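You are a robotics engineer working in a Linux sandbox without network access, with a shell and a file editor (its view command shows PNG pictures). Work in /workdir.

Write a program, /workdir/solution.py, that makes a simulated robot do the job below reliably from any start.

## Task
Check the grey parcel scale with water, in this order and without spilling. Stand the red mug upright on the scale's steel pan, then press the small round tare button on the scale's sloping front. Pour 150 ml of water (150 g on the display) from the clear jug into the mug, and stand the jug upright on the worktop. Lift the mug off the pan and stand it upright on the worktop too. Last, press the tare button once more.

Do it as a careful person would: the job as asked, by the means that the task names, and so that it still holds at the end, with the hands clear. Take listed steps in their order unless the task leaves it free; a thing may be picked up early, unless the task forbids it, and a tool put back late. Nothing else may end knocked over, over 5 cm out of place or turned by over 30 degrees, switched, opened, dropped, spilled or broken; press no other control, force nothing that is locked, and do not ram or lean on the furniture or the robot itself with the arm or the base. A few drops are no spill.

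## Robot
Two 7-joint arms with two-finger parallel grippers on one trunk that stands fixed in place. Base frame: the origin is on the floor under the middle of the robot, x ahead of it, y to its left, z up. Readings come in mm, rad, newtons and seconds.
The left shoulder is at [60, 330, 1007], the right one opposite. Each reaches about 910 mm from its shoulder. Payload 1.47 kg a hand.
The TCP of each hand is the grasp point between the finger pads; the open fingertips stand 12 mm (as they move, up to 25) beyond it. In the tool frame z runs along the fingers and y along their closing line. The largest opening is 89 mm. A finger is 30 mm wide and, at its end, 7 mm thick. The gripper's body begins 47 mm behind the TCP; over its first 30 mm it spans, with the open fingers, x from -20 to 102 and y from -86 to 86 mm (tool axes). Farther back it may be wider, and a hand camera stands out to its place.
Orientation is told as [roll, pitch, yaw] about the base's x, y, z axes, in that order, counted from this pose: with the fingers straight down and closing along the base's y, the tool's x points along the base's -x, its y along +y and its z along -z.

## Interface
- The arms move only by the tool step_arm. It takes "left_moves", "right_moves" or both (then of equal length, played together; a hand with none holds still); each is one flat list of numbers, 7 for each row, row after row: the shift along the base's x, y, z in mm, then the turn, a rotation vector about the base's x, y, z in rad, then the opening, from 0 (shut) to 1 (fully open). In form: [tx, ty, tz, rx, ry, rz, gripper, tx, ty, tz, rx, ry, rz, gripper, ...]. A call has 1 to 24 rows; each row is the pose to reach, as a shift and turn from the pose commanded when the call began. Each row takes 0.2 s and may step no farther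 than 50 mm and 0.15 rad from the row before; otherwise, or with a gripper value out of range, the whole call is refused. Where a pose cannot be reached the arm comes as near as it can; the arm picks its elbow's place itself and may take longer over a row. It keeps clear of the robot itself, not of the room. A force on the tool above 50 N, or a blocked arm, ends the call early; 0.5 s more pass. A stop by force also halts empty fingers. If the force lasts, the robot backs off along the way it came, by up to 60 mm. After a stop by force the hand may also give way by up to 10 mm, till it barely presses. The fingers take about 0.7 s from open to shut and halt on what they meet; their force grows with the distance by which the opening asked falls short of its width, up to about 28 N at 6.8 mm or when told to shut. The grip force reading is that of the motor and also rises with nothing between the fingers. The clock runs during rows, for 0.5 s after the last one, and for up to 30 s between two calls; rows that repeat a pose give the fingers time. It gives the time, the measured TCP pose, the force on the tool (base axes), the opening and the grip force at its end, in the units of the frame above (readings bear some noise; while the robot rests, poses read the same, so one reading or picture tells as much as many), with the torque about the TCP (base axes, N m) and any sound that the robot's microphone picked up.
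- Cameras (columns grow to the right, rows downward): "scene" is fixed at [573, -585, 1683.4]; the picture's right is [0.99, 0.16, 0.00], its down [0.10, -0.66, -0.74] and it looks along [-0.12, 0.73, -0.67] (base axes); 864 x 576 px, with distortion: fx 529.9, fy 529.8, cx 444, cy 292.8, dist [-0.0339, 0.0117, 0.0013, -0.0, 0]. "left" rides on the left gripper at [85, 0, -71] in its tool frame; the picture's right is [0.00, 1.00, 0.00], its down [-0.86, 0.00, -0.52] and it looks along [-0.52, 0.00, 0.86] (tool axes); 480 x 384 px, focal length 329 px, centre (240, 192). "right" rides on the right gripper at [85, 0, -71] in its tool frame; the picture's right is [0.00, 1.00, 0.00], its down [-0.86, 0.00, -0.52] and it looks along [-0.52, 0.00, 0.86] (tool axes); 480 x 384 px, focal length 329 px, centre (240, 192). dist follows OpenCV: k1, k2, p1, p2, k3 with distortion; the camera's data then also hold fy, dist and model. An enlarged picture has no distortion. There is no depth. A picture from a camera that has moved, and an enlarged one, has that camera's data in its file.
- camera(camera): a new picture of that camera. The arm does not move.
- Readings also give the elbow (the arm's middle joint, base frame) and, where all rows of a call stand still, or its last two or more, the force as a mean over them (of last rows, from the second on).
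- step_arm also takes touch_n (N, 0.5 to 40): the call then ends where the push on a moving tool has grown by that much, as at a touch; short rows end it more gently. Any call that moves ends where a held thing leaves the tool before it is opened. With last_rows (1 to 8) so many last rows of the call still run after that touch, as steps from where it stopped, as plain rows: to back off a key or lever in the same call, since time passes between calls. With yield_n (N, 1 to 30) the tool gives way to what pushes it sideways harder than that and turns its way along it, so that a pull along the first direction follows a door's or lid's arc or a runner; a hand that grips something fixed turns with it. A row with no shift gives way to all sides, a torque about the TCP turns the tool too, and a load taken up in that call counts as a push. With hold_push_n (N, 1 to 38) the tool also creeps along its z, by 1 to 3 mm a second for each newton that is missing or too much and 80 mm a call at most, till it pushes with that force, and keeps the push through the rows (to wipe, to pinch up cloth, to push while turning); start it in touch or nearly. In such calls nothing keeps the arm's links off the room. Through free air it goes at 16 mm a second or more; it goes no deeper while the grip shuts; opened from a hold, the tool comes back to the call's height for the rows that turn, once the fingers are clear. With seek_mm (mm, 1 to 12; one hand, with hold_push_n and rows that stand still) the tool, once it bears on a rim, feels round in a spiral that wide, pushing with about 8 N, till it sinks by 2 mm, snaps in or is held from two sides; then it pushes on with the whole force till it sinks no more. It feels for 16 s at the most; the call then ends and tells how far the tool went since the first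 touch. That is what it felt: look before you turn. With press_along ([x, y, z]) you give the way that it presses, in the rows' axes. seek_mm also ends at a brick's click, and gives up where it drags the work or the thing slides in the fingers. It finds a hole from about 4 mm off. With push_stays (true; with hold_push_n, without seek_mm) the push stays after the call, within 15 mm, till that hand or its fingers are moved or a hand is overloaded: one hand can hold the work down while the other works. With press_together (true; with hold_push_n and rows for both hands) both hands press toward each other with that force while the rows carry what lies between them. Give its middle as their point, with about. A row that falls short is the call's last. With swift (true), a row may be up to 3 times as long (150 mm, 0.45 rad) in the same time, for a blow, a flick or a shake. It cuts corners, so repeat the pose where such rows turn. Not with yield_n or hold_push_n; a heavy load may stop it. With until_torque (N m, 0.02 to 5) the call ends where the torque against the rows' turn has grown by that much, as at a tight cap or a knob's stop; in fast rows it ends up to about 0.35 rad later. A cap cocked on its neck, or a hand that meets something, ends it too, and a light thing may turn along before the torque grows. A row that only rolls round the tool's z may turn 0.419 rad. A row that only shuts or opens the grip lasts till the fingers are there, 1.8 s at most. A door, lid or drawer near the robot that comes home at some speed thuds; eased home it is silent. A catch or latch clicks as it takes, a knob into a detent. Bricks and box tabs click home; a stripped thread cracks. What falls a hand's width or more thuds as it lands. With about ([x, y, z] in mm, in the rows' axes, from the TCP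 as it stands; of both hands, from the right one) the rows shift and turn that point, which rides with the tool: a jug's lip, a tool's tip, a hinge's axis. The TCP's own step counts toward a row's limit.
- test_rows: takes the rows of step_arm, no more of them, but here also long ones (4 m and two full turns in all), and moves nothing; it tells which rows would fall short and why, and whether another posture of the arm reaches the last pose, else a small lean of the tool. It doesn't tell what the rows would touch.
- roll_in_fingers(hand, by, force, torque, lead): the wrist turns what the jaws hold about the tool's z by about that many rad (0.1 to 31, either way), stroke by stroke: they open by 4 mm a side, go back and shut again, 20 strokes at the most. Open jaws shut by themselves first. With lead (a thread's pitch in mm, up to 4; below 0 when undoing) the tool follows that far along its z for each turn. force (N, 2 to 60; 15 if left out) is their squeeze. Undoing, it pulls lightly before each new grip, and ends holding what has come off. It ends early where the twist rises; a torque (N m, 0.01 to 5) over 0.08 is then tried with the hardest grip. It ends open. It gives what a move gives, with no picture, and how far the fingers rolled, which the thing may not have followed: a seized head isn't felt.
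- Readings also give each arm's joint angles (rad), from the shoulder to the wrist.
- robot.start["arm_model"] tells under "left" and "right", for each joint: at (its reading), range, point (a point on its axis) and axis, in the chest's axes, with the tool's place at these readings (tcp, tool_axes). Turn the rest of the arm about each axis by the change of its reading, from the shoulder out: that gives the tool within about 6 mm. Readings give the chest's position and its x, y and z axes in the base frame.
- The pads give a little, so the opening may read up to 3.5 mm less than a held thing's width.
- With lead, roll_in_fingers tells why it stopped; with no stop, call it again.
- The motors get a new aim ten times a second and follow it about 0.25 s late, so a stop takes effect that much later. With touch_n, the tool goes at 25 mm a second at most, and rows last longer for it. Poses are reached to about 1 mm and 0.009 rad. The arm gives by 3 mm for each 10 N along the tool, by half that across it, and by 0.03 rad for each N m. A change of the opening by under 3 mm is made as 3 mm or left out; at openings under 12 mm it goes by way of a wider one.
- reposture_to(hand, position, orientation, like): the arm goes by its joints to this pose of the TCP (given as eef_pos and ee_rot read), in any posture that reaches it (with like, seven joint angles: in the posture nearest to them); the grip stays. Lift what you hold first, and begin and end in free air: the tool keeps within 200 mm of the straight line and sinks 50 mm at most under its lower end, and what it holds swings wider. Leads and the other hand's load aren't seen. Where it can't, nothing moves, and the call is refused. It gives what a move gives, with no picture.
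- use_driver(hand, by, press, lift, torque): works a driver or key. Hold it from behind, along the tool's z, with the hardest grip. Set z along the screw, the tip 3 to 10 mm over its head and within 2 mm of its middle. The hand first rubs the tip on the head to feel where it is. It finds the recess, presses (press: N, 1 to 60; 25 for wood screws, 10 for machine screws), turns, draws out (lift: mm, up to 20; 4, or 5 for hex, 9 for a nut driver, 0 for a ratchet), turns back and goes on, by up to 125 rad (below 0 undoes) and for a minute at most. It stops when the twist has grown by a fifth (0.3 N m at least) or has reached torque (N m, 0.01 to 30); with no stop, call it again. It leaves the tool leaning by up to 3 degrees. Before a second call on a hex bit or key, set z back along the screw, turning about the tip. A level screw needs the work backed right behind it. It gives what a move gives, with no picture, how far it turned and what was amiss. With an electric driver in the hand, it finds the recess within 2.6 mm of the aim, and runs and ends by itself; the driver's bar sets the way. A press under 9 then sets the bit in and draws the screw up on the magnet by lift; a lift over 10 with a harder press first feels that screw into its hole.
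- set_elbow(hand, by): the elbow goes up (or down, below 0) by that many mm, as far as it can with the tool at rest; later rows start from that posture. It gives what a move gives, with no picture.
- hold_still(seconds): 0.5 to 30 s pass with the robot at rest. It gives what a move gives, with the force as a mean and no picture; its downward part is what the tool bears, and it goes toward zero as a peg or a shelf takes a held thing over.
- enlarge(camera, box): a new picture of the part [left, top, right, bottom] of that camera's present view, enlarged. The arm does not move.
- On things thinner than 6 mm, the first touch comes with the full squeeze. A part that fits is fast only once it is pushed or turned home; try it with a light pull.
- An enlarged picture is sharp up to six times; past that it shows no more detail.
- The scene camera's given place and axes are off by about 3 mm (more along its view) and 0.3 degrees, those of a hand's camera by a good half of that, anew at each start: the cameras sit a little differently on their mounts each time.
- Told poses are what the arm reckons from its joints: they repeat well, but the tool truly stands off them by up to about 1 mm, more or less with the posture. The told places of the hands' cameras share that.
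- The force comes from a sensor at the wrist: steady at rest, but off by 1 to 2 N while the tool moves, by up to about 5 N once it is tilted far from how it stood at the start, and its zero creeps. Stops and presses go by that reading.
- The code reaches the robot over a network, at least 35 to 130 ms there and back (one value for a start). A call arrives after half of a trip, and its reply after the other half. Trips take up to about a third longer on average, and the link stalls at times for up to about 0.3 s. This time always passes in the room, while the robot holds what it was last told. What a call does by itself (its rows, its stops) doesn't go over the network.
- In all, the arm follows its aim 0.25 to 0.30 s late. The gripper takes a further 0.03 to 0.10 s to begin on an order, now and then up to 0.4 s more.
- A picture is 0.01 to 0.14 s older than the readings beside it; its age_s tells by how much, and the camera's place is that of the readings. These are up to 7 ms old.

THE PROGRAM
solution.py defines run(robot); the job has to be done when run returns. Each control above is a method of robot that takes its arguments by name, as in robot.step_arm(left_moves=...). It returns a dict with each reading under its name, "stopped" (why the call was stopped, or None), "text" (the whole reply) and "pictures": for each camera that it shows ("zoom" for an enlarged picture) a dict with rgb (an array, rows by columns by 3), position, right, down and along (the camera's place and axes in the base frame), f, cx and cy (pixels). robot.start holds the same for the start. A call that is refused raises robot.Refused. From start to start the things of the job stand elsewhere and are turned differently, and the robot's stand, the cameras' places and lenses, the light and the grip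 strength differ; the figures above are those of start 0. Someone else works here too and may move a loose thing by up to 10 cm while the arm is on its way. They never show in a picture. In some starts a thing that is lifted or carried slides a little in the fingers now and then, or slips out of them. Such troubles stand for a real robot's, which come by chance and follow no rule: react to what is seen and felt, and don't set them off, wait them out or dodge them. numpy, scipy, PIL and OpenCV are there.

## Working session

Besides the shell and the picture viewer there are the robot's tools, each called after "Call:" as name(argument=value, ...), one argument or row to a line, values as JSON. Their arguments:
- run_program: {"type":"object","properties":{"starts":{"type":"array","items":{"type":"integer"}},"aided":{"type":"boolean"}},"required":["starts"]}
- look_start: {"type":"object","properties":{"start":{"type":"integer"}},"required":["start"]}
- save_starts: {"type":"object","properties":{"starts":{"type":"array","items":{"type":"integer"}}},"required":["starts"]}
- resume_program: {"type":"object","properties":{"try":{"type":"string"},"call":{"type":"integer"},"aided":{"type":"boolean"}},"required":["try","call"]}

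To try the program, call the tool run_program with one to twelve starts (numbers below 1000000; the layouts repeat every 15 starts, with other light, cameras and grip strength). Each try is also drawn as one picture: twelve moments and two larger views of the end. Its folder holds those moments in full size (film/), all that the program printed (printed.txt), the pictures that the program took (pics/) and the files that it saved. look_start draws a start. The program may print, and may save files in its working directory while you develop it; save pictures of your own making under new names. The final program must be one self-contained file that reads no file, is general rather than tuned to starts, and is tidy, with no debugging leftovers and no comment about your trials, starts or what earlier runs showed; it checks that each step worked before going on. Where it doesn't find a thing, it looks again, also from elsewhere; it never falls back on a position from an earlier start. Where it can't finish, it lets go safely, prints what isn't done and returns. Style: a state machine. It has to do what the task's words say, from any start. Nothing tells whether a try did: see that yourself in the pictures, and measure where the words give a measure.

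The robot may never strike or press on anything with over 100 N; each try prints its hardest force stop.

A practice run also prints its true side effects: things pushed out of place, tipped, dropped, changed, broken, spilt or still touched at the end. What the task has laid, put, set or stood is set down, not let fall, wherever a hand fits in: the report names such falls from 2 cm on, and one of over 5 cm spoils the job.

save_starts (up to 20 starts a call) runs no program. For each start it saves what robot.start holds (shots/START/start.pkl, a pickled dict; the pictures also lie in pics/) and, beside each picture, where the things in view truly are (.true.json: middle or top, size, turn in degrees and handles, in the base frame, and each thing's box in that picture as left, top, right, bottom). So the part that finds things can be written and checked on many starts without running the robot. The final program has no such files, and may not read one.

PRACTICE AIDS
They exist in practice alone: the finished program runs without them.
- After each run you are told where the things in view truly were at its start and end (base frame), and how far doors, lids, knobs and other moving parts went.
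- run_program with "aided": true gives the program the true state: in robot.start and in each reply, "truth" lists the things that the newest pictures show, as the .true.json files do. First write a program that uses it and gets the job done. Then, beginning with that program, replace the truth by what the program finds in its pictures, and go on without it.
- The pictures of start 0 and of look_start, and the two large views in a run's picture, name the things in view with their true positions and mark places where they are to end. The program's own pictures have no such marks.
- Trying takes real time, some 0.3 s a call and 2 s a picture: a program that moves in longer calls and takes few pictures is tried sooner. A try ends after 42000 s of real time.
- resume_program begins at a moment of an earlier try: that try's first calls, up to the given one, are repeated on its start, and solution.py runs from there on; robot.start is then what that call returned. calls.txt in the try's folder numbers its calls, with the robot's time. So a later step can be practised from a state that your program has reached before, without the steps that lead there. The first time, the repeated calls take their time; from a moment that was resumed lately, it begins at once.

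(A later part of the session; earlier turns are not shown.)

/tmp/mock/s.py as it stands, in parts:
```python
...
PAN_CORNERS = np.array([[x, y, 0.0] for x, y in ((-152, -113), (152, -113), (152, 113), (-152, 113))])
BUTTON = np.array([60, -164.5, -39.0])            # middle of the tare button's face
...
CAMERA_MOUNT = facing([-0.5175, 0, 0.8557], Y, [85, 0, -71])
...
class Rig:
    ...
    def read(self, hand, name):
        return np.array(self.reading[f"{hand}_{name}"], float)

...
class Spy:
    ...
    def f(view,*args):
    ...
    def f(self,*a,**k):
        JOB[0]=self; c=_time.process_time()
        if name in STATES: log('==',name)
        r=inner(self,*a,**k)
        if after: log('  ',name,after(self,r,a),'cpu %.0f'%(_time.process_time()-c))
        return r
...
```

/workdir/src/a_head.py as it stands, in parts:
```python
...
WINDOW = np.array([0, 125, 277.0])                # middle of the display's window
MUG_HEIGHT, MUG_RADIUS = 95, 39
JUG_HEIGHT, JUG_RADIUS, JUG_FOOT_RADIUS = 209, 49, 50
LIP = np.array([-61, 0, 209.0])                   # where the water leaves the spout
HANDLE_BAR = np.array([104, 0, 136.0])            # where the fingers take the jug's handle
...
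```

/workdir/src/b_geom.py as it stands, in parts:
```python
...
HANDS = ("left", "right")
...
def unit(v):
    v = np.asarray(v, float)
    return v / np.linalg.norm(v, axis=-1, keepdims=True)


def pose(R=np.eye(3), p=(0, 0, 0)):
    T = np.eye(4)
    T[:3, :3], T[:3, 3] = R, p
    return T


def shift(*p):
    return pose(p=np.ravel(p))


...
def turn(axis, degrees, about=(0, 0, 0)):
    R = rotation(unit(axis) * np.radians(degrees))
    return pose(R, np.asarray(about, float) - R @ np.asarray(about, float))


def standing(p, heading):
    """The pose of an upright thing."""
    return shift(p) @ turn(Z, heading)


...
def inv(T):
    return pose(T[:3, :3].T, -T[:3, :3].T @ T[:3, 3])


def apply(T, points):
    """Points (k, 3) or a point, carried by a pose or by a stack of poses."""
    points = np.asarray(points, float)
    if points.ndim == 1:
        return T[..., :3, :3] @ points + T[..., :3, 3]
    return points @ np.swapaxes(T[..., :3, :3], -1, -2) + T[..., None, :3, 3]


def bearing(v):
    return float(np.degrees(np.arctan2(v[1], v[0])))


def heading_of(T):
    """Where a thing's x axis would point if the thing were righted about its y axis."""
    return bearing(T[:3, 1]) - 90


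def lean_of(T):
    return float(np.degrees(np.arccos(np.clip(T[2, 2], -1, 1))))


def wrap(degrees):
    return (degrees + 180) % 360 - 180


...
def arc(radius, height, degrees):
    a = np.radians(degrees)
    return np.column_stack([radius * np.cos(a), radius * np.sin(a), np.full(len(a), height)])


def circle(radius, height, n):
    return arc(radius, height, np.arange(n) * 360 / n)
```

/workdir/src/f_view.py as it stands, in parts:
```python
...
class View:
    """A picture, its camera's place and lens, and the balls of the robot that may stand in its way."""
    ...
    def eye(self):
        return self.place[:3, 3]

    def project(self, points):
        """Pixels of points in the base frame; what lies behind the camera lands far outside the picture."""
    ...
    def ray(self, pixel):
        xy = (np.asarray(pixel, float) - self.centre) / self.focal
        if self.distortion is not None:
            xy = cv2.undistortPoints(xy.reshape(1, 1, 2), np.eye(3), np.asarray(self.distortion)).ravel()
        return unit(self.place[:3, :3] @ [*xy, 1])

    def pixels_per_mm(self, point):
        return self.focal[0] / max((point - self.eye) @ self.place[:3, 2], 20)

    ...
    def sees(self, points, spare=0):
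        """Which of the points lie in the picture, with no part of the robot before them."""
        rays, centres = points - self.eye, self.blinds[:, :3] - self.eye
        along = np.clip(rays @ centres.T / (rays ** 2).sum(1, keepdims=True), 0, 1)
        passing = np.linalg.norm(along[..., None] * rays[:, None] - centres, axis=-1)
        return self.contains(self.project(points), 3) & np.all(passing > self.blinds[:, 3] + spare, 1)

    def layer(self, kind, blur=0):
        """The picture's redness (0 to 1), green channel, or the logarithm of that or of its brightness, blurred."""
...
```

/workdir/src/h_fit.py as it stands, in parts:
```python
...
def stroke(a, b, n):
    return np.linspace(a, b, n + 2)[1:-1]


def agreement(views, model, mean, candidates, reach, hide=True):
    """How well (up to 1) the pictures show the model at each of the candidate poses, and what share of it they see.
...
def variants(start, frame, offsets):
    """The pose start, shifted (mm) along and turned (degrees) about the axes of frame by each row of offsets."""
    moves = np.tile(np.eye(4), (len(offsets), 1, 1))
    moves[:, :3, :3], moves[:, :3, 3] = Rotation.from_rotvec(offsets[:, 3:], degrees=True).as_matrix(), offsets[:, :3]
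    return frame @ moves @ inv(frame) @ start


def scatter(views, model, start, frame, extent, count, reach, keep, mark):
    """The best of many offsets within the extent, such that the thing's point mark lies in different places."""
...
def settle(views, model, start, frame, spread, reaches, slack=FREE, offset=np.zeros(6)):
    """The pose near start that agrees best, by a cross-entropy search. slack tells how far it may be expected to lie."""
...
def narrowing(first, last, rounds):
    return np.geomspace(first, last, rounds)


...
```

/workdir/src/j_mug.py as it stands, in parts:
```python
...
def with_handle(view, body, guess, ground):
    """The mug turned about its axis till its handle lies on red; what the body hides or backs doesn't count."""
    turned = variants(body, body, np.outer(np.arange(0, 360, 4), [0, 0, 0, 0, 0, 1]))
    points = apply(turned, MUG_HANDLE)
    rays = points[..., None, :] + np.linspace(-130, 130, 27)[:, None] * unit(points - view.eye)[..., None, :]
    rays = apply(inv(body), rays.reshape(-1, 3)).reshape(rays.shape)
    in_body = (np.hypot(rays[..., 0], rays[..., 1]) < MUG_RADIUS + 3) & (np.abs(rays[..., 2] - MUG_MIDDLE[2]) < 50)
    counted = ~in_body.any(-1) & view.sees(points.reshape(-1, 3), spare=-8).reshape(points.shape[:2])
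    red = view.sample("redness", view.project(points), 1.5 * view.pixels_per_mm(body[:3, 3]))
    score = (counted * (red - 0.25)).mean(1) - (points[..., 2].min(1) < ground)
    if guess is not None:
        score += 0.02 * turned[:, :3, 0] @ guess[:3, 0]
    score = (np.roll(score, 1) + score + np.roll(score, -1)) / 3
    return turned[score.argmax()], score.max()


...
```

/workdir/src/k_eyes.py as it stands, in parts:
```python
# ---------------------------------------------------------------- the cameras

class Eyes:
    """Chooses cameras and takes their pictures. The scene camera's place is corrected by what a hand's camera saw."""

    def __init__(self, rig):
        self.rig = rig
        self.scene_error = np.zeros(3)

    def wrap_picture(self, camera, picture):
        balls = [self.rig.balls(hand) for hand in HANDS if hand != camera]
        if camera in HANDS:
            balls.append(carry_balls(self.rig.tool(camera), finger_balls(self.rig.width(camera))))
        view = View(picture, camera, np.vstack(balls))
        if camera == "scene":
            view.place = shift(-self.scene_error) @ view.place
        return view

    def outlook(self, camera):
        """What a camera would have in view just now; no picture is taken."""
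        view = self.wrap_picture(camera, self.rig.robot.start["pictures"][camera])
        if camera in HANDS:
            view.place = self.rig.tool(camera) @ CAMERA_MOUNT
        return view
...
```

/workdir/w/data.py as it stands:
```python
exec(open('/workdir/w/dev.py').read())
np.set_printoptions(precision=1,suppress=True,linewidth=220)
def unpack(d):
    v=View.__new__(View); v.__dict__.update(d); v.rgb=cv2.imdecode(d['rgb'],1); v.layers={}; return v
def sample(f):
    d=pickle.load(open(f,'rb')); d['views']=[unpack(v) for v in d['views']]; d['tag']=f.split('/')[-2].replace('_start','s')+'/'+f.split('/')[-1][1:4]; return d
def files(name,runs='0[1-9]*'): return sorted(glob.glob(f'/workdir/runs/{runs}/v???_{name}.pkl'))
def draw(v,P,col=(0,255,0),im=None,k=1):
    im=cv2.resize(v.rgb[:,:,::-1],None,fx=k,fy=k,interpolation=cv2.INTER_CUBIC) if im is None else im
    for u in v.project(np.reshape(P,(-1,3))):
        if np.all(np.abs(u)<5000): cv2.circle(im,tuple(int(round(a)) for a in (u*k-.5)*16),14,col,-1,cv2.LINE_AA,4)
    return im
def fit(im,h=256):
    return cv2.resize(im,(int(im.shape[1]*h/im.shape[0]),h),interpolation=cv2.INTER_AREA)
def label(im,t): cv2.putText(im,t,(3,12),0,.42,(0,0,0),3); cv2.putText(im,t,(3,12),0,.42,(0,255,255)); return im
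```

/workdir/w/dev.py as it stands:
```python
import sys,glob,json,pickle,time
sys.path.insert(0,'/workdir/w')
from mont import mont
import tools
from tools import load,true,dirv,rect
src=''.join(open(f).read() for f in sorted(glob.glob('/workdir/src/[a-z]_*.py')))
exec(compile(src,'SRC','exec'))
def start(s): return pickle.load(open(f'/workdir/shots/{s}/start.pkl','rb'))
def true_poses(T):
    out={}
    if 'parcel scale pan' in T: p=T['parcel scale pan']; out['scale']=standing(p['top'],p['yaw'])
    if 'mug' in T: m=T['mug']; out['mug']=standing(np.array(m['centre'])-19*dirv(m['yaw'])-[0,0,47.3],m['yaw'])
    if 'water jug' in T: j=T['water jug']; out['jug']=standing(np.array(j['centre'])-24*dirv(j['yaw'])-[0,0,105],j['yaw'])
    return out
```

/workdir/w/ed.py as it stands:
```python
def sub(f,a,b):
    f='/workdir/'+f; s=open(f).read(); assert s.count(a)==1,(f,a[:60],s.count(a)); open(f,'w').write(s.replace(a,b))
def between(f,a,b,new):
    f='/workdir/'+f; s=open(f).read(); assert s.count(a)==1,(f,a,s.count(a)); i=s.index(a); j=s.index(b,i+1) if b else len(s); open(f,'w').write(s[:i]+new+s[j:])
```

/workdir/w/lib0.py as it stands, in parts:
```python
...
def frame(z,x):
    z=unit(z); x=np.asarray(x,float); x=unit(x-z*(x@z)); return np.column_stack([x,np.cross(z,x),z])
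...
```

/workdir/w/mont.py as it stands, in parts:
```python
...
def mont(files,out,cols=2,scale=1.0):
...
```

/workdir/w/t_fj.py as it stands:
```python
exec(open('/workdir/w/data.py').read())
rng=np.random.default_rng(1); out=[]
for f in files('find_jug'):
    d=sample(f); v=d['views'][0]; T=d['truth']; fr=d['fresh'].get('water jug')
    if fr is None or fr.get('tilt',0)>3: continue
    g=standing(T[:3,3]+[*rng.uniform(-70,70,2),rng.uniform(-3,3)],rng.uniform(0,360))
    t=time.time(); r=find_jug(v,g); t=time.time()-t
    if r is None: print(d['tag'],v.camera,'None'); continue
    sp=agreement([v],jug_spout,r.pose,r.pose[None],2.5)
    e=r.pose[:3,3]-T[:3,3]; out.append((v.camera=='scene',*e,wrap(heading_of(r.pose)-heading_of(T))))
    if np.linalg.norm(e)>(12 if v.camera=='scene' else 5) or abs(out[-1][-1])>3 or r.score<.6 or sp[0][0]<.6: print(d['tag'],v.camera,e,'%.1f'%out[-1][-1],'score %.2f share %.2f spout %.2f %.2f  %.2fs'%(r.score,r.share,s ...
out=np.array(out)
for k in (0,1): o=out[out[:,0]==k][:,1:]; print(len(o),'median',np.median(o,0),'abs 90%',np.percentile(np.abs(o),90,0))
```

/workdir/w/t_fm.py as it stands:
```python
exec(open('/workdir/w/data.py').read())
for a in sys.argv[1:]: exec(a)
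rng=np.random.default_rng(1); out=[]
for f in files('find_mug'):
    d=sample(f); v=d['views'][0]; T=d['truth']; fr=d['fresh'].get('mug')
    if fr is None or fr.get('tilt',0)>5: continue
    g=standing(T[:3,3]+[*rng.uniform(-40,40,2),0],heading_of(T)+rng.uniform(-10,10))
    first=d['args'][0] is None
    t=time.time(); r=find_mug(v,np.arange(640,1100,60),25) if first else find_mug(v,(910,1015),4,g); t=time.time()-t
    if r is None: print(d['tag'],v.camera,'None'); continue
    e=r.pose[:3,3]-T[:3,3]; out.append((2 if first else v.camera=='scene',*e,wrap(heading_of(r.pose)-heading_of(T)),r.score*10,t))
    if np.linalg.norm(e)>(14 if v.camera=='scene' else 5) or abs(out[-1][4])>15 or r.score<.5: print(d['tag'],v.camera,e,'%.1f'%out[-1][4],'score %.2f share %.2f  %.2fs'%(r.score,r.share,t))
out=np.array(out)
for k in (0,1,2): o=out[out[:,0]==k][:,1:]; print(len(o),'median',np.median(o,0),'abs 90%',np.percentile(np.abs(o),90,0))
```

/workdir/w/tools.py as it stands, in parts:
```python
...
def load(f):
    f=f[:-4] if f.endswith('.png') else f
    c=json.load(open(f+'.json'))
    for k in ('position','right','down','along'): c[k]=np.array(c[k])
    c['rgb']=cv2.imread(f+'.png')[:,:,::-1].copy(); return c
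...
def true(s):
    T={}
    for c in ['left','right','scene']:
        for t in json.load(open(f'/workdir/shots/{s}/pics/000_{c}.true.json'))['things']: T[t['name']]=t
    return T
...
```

View /workdir/w/a.png

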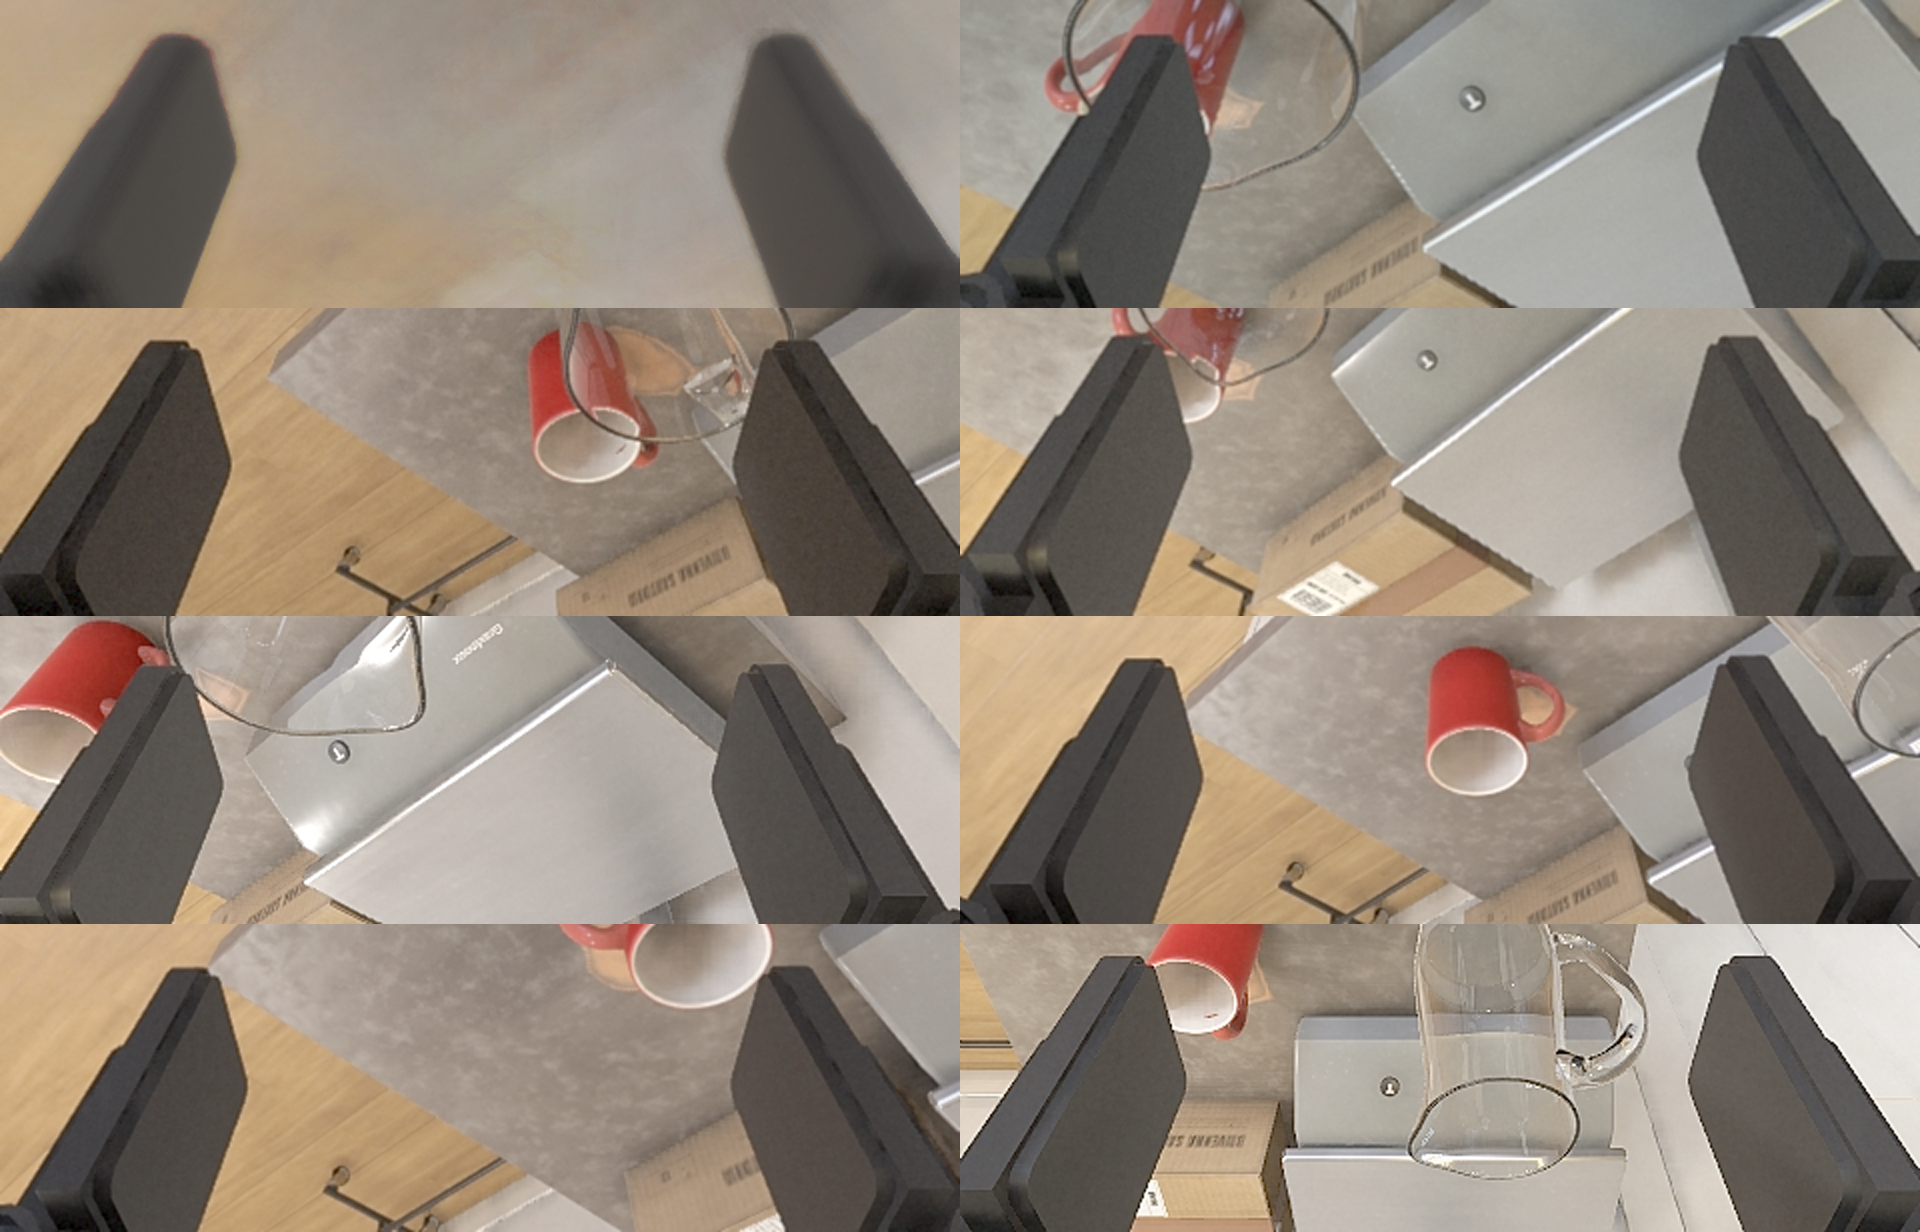

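```bash
cd /workdir && cat > /tmp/p.py <<'E'
exec(open('/workdir/w/data.py').read())
from scipy.optimize import minimize
S=list(range(15))+list(range(105,145))
views=[];tags=[]
for s in S:
    st=start(s)
    for h in HANDS:
        v=View(st['pictures'][h],h); v.place=CAMERA_MOUNT.copy(); views.append(v); tags.append((s,h))
v=views[0]
def onto(px,axis,val): r=v.ray(px); return v.eye+r*(val-v.eye[axis])/r[axis]
seg=[((94,377),(118,311.5),1,-44.5),((118,305),(106,254),1,-44.5),((99,248),(80,248.5),0,12),((77.5,251),(52,285),0,12),((42,297),(12.5,350),0,12)]
P=np.array([[onto(a,k,c),onto(b,k,c)] for a,b,k,c in seg]); print(P)
def mk(P):
    def model(eye):
        L=[stroke(a,b,n) for (a,b),n in zip(P,(8,8,5,6,8))]
        return [Curve(p,'dark at left') for p in L]+[Curve((p*[1,-1,1])[::-1],'dark at left') for p in L]
    return model
for it in range(3):
    m=mk(P); I=np.eye(4)
    F=[settle([v],m,I,I,[2,2,2,0,0,0],narrowing(3,.5,8)) for v in views]
    E=np.array([f.pose[:3,3] for f in F]); sc=np.array([f.score for f in F])
    print(it,'mean',E.mean(0),'sd',E.std(0),'score*10',np.percentile(sc,[0,5,50])*10)
    for k in range(5):
        ax=seg[k][2]; free=[i for i in range(3) if i!=ax]
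        d=P[k,1]-P[k,0]; n=unit(np.cross(d,np.eye(3)[ax]))
        best=None
        for a in np.arange(-.9,1,.3):
            for b in np.arange(-.9,1,.3):
                Q=stroke(P[k,0]+a*n,P[k,1]+b*n,8)
                mm=lambda e:[Curve(Q,'dark at left'),Curve((Q*[1,-1,1])[::-1],'dark at left')]
                t=sum(agreement([v],mm,f.pose,f.pose[None],.5,False)[0][0] for v,f in list(zip(views,F))[::3])
                if best is None or t>best[0]: best=(t,a,b)
        P[k,0]+=best[1]*n; P[k,1]+=best[2]*n
    P+=E.mean(0)*[1,0,1]
print(P.round(1).tolist())
for t,e,s in zip(tags,E,sc):
    if t[0]<15 or s<.6: print(t,e,'%.2f'%s)
E
OMP_NUM_THREADS=1 timeout 500 python3 /tmp/p.py | cut -c1-420
```

```text
[[[-15.2 -44.5 -14.3]
  [-14.4 -44.5   9.2]]

 [[-12.4 -44.5  10.4]
  [ 10.8 -44.5  11.9]]

 [[ 12.  -47.2  13.5]
  [ 12.  -53.4  13.3]]

 [[ 12.  -53.7  12. ]
  [ 12.  -54.9  -2.8]]

 [[ 12.  -55.6  -7.2]
  [ 12.  -54.4 -23.2]]]
0 mean [ 0.3  0.1 -0.4] sd [1.5 1.1 1.9] score*10 [7.3 8.6 9.6]
1 mean [0.  0.1 0.1] sd [1.4 1.1 1.9] score*10 [8.  8.7 9.8]
2 mean [-0.   0.1  0.2] sd [1.4 1.1 1.9] score*10 [8.1 8.7 9.8]
[[[-14.6, -44.5, -14.5], [-15.0, -44.5, 9.0]], [[-12.1, -44.5, 10.2], [11.2, -44.5, 10.5]], [[12.3, -47.2, 13.3], [12.3, -53.5, 13.4]], [[12.3, -54.3, 11.9], [12.3, -54.0, -3.0]], [[12.3, -55.3, -7.4], [12.3, -54.7, -23.5]]]
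(0, 'left') [-0.5  2.6  0.3] 0.96
(0, 'right') [-1.8 -0.8  0.7] 0.99
(1, 'left') [-2.1  1.2  3.1] 0.94
(1, 'right') [ 2.2 -0.  -2.2] 0.96
(2, 'left') [-1.5 -0.4  2.5] 0.91
(2, 'right') [ 1.3 -0.6 -1.6] 1.00
(3, 'left') [-0.8  0.9  3.3] 0.94
(3, 'right') [-2.7 -0.9  2.2] 0.96
(4, 'left') [ 0.9 -0.8  1.1] 0.99
(4, 'right') [ 1.6 -0.9 -1.8] 1.00
(5, 'left') [-2.1 -1.3  1.7] 0.94
(5, 'right') [-1.2  0.9  3.7] 0.86
(6, 'left') [-0.7  0.3 -0.2] 0.95
(6, 'right') [-0.5  1.3  1.4] 0.99
(7, 'left') [-1.2 -1.3  3.8] 1.00
(7, 'right') [-0.3 -2.   2.3] 1.00
(8, 'left') [ 2.3 -0.5 -2.2] 0.94
(8, 'right') [ 0.8  0.4 -0.2] 1.00
(9, 'left') [ 0.3 -0.4 -0.3] 0.86
(9, 'right') [-1.2 -0.3  3.5] 0.96
(10, 'left') [-1.3 -0.1 -0.4] 0.97
(10, 'right') [-0.2  1.8 -0.8] 0.99
(11, 'left') [ 1.   0.1 -0.5] 0.98
(11, 'right') [-0.5  2.7  0.2] 0.96
(12, 'left') [-1.8 -2.4 -1.7] 0.88
(12, 'right') [-1.3  1.1  0. ] 1.00
(13, 'left') [-2.2  0.   2.2] 0.99
(13, 'right') [-2.9  0.7  3. ] 0.99
(14, 'left') [-2.   0.8 -2.8] 0.96
(14, 'right') [-1.1 -0.2 -1.3] 0.96
```

```bash
cd /workdir && python3 - <<'E'
import sys; sys.path.insert(0,'/workdir/w')
from ed import *
sub('src/j_mug.py','''    red = view.sample("redness", view.project(points), 1.5 * view.pixels_per_mm(body[:3, 3]))
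    score = (counted * (red - 0.25)).mean(1) - (points[..., 2].min(1) < ground)
    if guess is not None:
        score += 0.02 * turned[:, :3, 0] @ guess[:3, 0]
''','''    red, around = (view.sample("redness", view.project(points), mm * view.pixels_per_mm(body[:3, 3])) for mm in (1.5, 9))
    score = (counted * (red - np.maximum(around, 0.25))).mean(1) - (points[..., 2].min(1) < ground)
    if guess is not None:
        score += 0.025 * turned[:, :3, 0] @ guess[:3, 0]
''')
open('/workdir/src/k_eyes.py').read()
sub('src/k_eyes.py','''# ---------------------------------------------------------------- the cameras
''','''

# ---------------------------------------------------------------- the cameras

# The outline of a fully open finger as the hand's camera sees it, in the tool's frame.
FINGER_EDGES = [stroke(a, b, 7) for a, b in (
    ((-14.6, -44.5, -14.5), (-15, -44.5, 9)), ((-12, -44.5, 10.2), (11, -44.5, 10.5)),
    ((12.3, -47, 13.3), (12.3, -53.5, 13.3)), ((12.3, -54.2, 12), (12.3, -54.2, -3)),
    ((12.3, -55.3, -7), (12.3, -54.7, -23)))]


def open_fingers(eye):
    return [Curve(points, "dark at left") for edge in FINGER_EDGES for points in (edge, edge[::-1] * [1, -1, 1])]


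def mount_error(picture):
    """How far from their true place a hand's camera sees the open fingers, along the tool's axes; or None."""
    view = View(picture)
    view.place = CAMERA_MOUNT
    fingers = settle([view], open_fingers, pose(), pose(), [2.5, 2.5, 2.5, 0, 0, 0], narrowing(3, 0.5, 9))
    return fingers.pose[:3, 3] if fingers.score > 0.65 else None

''')
E
cat >> w/data.py <<'E'
_ME={}
def calibrate(d):
    s=int(d['tag'].split('s')[1].split('/')[0])
    for v in d['views']:
        if v.camera in HANDS:
            if (s,v.camera) not in _ME: _ME[s,v.camera]=mount_error(start(s)['pictures'][v.camera])
            v.place=v.place@inv(CAMERA_MOUNT)@shift(-_ME[s,v.camera])@CAMERA_MOUNT
    return d
E
sed -i 's/d=sample(f); v=/d=calibrate(sample(f)); v=/' w/t_fm.py w/t_fj.py
OMP_NUM_THREADS=1 timeout 500 python3 w/t_fm.py &  OMP_NUM_THREADS=1 timeout 500 python3 w/t_fj.py | tail -2; wait
```

```text
25 median [ 0.1 -0.4  0.4 -0.1] abs 90% [1.7 1.9 1.8 1.5]
64 median [ 2.1  1.6  1.8 -0.2] abs 90% [12.4  9.   4.3  2.9]
016s0/016 scene [ 6.3 15.8  2. ] 2.0 score 0.63 share 0.90  0.16s
016s0/021 scene [ 8.  20.3  0.2] 29.4 score 0.13 share 1.00  0.09s
016s0/026 scene [ 6.3 17.9  0.6] 2.5 score 0.61 share 1.00  0.16s
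016s13/008 left [-1.   3.5  2.8] -0.6 score 0.39 share 1.00  0.26s
016s3/016 scene [-2.7  3.5 -0.2] 5.2 score 0.44 share 0.53  0.16s
016s6/011 scene [ 7.6  5.8 -1.4] 16.0 score 0.60 share 0.88  0.15s
016s6/030 scene [ 6.9  5.1 -1.1] 166.0 score 0.49 share 0.87  0.14s
019s11/001 scene [ 7.4 10.8 12. ] 0.0 score 0.59 share 1.00  0.35s
019s12/021 scene [2.9 1.7 0. ] 119.7 score 0.16 share 1.00  0.08s
019s12/063 scene [1.9 1.7 0.5] 20.3 score 0.46 share 0.88  0.13s
019s2/001 scene [-19.2   6.2 -11.4] -1.0 score 0.58 share 1.00  0.66s
019s2/018 scene [-14.9   1.4  -0.8] 1.1 score 0.59 share 1.00  0.13s
019s2/023 scene [-14.6   0.9  -0.4] 4.0 score 0.58 share 1.00  0.14s
019s2/054 scene [-14.8   1.4  -0.6] 2.3 score 0.59 share 1.00  0.14s
019s2/057 scene [-15.    1.   -0.8] 4.0 score 0.55 share 0.90  0.13s
019s5/008 left [0.5 3.6 0.8] -1.4 score 0.41 share 0.89  0.11s
019s5/054 scene [ 3.9  6.1 -0.7] -3.3 score 0.47 share 0.78  0.20s
127 median [ 0.3 -0.2  0.3  0.   8.   0.1] abs 90% [1.7 2.7 2.3 2.5 9.1 0.2]
68 median [ 3.9  3.6 -0.9  0.   7.   0.1] abs 90% [9.  8.  1.9 4.  8.2 0.2]
12 median [ 4.   4.   2.7 -1.   6.7  0.4] abs 90% [ 7.4  6.4 11.3  2.9  6.9  0.7]
```

```bash
cd /workdir && cat > src/j_mug.py <<'E'


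# ---------------------------------------------------------------- finding the mug

MUG_HANDLE = np.array([[x, 0, z] for x, z in ((46, 78), (52, 83), (60, 82), (68, 75), (73, 62), (71, 47), (64, 33),
                                              (54, 23), (46, 18))], float)
LYING = shift(0, 0, MUG_RADIUS) @ turn(Y, 90) @ shift(-MUG_MIDDLE)


def mug_body(eye):
    """The white mouth in its red rim, and the outline of as much of the red wall as the eye sees."""
    curves, out = [], np.hypot(*eye[:2])
    mouth_seen = (eye[2] - MUG_HEIGHT) / np.linalg.norm(eye - MUG_HEIGHT * Z)
    if mouth_seen > 0.05:
        curves += [Curve(circle(MUG_RADIUS - 1, MUG_HEIGHT, 28), sign, weight * min(mouth_seen / 0.3, 1))
                   for sign, weight in (("red rim at right", 1), ("white at left", 0.4))]
    if out > MUG_RADIUS:
        near, half = bearing(eye), np.degrees(np.arccos(MUG_RADIUS / out))
        across = np.linspace(-0.8, 0.8, 9) * half
        outline = [apply(turn(Z, near + k * half), stroke([MUG_RADIUS, 0, a], [MUG_RADIUS, 0, b], 7))
                   for k, a, b in ((1, 0, MUG_HEIGHT), (-1, MUG_HEIGHT, 0))]
        outline += [arc(MUG_RADIUS - 1.5, 3, near + across if eye[2] > 0 else near + 180 - across),
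                    arc(MUG_RADIUS - 1, MUG_HEIGHT, near - across)]
        weight = min(3 * (out - MUG_RADIUS) / np.linalg.norm(eye - MUG_MIDDLE), 1)
        curves += [Curve(points, "red at left", weight) for points in outline]
    return curves


def with_handle(view, fit, guess):
    """The fit, turned about the mug's axis till the handle lies on red. What the body hides or backs doesn't count."""
    body, middle = fit.pose, apply(fit.pose, MUG_MIDDLE)
    turned = variants(body, body, np.outer(np.arange(0, 360, 4), [0, 0, 0, 0, 0, 1]))
    points = apply(turned, MUG_HANDLE)
    rays = points[..., None, :] + np.linspace(-130, 130, 27)[:, None] * unit(points - view.eye)[..., None, :]
    rays = apply(inv(body), rays) - MUG_MIDDLE
    in_body = (np.hypot(rays[..., 0], rays[..., 1]) < MUG_RADIUS + 3) & (np.abs(rays[..., 2]) < MUG_MIDDLE[2] + 3)
    counted = ~in_body.any(-1) & view.sees(points.reshape(-1, 3), spare=-8).reshape(points.shape[:2])
    red, around = (view.sample("redness", view.project(points), mm * view.pixels_per_mm(middle)) for mm in (1.5, 9))
    score = (counted * (red - np.maximum(around, 0.25))).mean(1)
    score -= points[..., 2].min(1) < middle[2] - MUG_RADIUS
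    if guess is not None:
        unmoved = np.linalg.norm(body[:3, 3] - guess[:3, 3]) < 12
        score += (0.08 if unmoved else 0.02) * turned[:, :3, 0] @ guess[:3, 0]
    score = (np.roll(score, 1) + score + np.roll(score, -1)) / 3
    return Fit(turned[score.argmax()], fit.score + 0.2 * score.max(), fit.share)


def red_patches(view):
    """The rays through the middles of the largest red patches."""
    red = cv2.morphologyEx((view.layer("redness") > 0.5).astype(np.uint8), cv2.MORPH_CLOSE, np.ones((5, 5)))
    hulls = [cv2.convexHull(c) for c in cv2.findContours(red, cv2.RETR_EXTERNAL, cv2.CHAIN_APPROX_SIMPLE)[0]]
    hulls = sorted((hull for hull in hulls if cv2.contourArea(hull) > 100), key=cv2.contourArea)
    return [view.ray(cv2.minAreaRect(hull)[0]) for hull in hulls[-3:]]


def fit_mug(view, start, slack):
    """The mug's body near the pose start, on the same ground within about slack mm."""
    frame, lying = shift(apply(start, MUG_MIDDLE)), is_lying(start)
    offset = scatter([view], mug_body, start, frame, [50, 50, 0, 0, 0, 15 * lying], 900, 5, 1, MUG_MIDDLE)[0]
    return settle([view], mug_body, start, frame, [4, 4, slack, 0, 0, 8 * lying], narrowing(5, 1.5, 10),
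                  [FREE, FREE, slack, 1, 1, FREE], offset)


def find_mug(view, grounds, slack=4, guess=None):
    """The pose of the mug on one of the grounds (heights, known within slack mm), or None."""
    places = [shift(view.eye + ray * (ground + 55 - view.eye[2]) / min(ray[2], -0.1) - 55 * Z)
              for ray, ground in itertools.product(red_patches(view), grounds)]
    fits = [fit_mug(view, start, slack) for start in places + [guess] * (guess is not None)]
    if guess is not None and (is_lying(guess) or not best_fit(fits, 0.55)):
        fits += [fit_mug(view, place @ turn(Z, a) @ LYING, slack) for place in places for a in range(0, 360, 30)]
    fits = [with_handle(view, fit, guess) for fit in fits if fit.score > (0.55 if is_lying(fit.pose) else 0.36)]
    best = best_fit(fits, 0)
    return best and best.pose
E
python3 - <<'E'
import sys; sys.path.insert(0,'/workdir/w')
from ed import *
sub('src/a_head.py','MUG_HEIGHT, MUG_RADIUS = 95, 39\n','MUG_HEIGHT, MUG_RADIUS = 95, 39\nMUG_MIDDLE = np.array([0, 0, MUG_HEIGHT / 2])\n')
sub('src/b_geom.py','def wrap(degrees):','def is_lying(T):\n    return lean_of(T) > 45\n\n\ndef wrap(degrees):')
E
cat > w/t_fm.py <<'E'
exec(open('/workdir/w/data.py').read())
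RUNS='0[1-9]*'
for a in sys.argv[1:]: exec(a)
_bf=best_fit; LAST=[None]
def best_fit(*a,**k): LAST[0]=_bf(*a,**k); return LAST[0]
rng=np.random.default_rng(1); out=[]
for f in files('find_mug',RUNS):
    d=calibrate(sample(f)); v=d['views'][0]; T=d['truth']; fr=d['fresh'].get('mug')
    if fr is None: continue
    g=standing(T[:3,3]+[*rng.uniform(-1,1,2)*rng.choice([5,60]),0],heading_of(T)+rng.uniform(-10,10))
    first=d['tag'].endswith('001')
    t=time.time(); r=find_mug(v,np.arange(640,1100,60),25) if first else find_mug(v,(910,1015),4,g); t=time.time()-t; F=LAST[0]
    if r is None: print(d['tag'],v.camera,'None'); continue
    if fr['tilt']>5 or is_lying(r): print(d['tag'],v.camera,'lying',is_lying(r),apply(r,[19,0,47.5])-fr['centre'],apply(r,[54,0,55])-fr['handles'][0],'%.2f %.1fs'%(F.score,t)); continue
    e=r[:3,3]-T[:3,3]; out.append((2 if first else v.camera=='scene',*e,wrap(heading_of(r)-heading_of(T)),F.score*10,t))
    if np.linalg.norm(e)>(20 if v.camera=='scene' else 4.5) or abs(out[-1][4])>15 or F.score<.5: print(d['tag'],v.camera,e,'%.1f'%out[-1][4],'score %.2f share %.2f  %.2fs'%(F.score,F.share,t))
for s in [*range(15),*range(105,145)]:
    v=View(start(s)['pictures']['scene'],'scene'); d=json.load(open(f'shots/{s}/pics/000_scene.true.json')); d=d if isinstance(d,list) else d['things']
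    T=true_poses({t['name']:t for t in d})['mug']; t=time.time(); r=find_mug(v,np.arange(640,1100,60),25); t=time.time()-t; F=LAST[0]
    if r is None: print(s,'None'); continue
    e=r[:3,3]-T[:3,3]; out.append((2,*e,wrap(heading_of(r)-heading_of(T)),F.score*10,t))
    if np.linalg.norm(e)>30 or F.score<.5: print(s,e,'%.1f'%out[-1][4],'score %.2f share %.2f  %.2fs'%(F.score,F.share,t))
out=np.array(out)
for k in (0,1,2): o=out[out[:,0]==k][:,1:]; print(len(o),'median',np.median(o,0),'abs 90%',np.percentile(np.abs(o),90,0))
E
OMP_NUM_THREADS=1 timeout 500 python3 w/t_fm.py
```

```text
016s0/021 scene None
016s0/027 left None
016s13/008 left None
016s3/016 scene [-2.8  2.6  0.6] -5.5 score 0.46 share 0.53  0.90s
016s6/030 scene [ 6.6  5.6 -2. ] 164.5 score 0.51 share 0.87  0.87s
019s10/012 left None
019s10/054 left None
019s11/012 left lying True [-2.8 -5.8 -4.8] [-11.5   8.9   3.8] 0.58 0.8s
019s11/013 left lying True [ 0.6 -2.4  0.8] [-8.3 12.3  9.5] 0.85 0.7s
019s11/014 left lying True [ 0.1 -2.4  0.5] [-9.  12.1  9.2] 0.87 0.6s
019s11/015 left lying True [ 0.7 -2.5  0.8] [-8.9 11.3  9.4] 0.82 0.5s
019s11/016 left lying True [ 0.6 -2.7  0.8] [-9.1 11.   9.5] 0.84 0.6s
019s11/017 left lying True [ 0.7 -2.4  0.7] [-8.9 11.3  9.3] 0.87 0.6s
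019s11/018 left lying True [-0.1 -2.   0.5] [-8.9 12.   9.1] 0.83 0.5s
019s11/019 left lying True [ 0.1 -2.2  0.6] [-8.8 11.8  9.3] 0.85 0.6s
019s11/020 left lying True [-0.1 -2.   0.5] [-9.3 11.9  9.2] 0.88 0.6s
019s11/021 left lying True [ 0.8 -2.1  0.9] [-9.3 11.2  9.6] 0.83 0.5s
019s11/022 left lying True [ 0.9 -1.8  0.6] [-9.1 11.6  9.2] 0.85 0.5s
019s11/023 left lying True [ 0.8 -2.1  0.7] [-9.6 11.1  9.4] 0.87 0.6s
019s11/024 left lying True [ 0.6 -2.1  0.5] [-9.3 11.3  9.2] 0.82 0.5s
019s11/025 left lying True [ 0.5 -2.   0.6] [-9.4 11.4  9.3] 0.85 0.5s
019s11/026 left lying True [ 0.8 -2.1  0.3] [-9.3 11.3  8.9] 0.88 0.6s
019s12/021 scene None
019s12/063 scene [2.2 2.2 0.2] 21.6 score 0.47 share 0.88  0.67s
019s2/001 scene [-19.2   6.1 -11.3] -1.0 score 0.62 share 1.00  0.65s
019s5/008 left [0.8 3.3 0.5] 0.8 score 0.48 share 0.89  0.77s
110 [ -2.  -30.5 -34. ] -2.0 score 0.52 share 1.00  0.39s
117 [  8.7 -33.7 -48.5] -9.0 score 0.50 share 1.00  0.41s
121 [ 22.3 -46.2 -29.1] -1.0 score 0.58 share 1.00  0.40s
122 [-15.7  27.5  21.2] -173.0 score 0.61 share 1.00  0.41s
133 [ -4.3  26.3 -23.7] -1.0 score 0.63 share 1.00  0.73s
139 [-13.4  17.3 -21.7] -2.0 score 0.67 share 1.00  0.77s
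144 [-16.2 -34.3 -28.2] -3.0 score 0.58 share 1.00  0.76s
123 median [ 0.5 -0.3  0.3  0.   8.4  0.2] abs 90% [1.7 2.5 2.1 2.3 9.6 0.3]
66 median [ 3.9  3.5 -0.8 -0.1  7.5  0.2] abs 90% [9.5 8.1 1.9 4.  8.7 0.3]
67 median [-0.7  2.4 -5.7 -1.   6.8  0.4] abs 90% [13.7 20.5 18.8  8.   7.4  0.8]
```

```bash
cd /workdir && cat > /tmp/p.py <<'E'
exec(open('/workdir/w/data.py').read())
ims=[]
def W():
    L=[]
    c=PAN_CORNERS
    for i in range(4): L.append(stroke(c[i],c[(i+1)%4],12))
    for x in (-160,160):
        L+= [stroke([x,-200,-60],[x,-120,-13],5),stroke([x,-200,-105],[x,160,-105],12),stroke([x,-200,-105],[x,-200,-60],3),stroke([x,-120,-13],[x,160,-13],10)]
    L+=[stroke([-160,-200,-60],[160,-200,-60],12),stroke([-160,-200,-105],[160,-200,-105],12),BUTTON[None]]
    D=[[x,125,z] for x,z in ((-85,222),(85,222),(85,315),(-85,315))]
    for i in range(4): L.append(stroke(D[i],D[(i+1)%4],6))
    return np.vstack(L)
fs=[f for f in files('find_scale')]
for r in ('016_start3','016_start14','019_start11','019_start5'):
    f=[f for f in fs if r+'/' in f][1]; d=sample(f); v=d['views'][0]
    ims.append(label(draw(v,apply(d['truth'],W()),k=1.2),d['tag']))
mont(ims,'w/a.png',2)
E
timeout 100 python3 /tmp/p.py | cut -c1-220
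```

```text
(no output)
```

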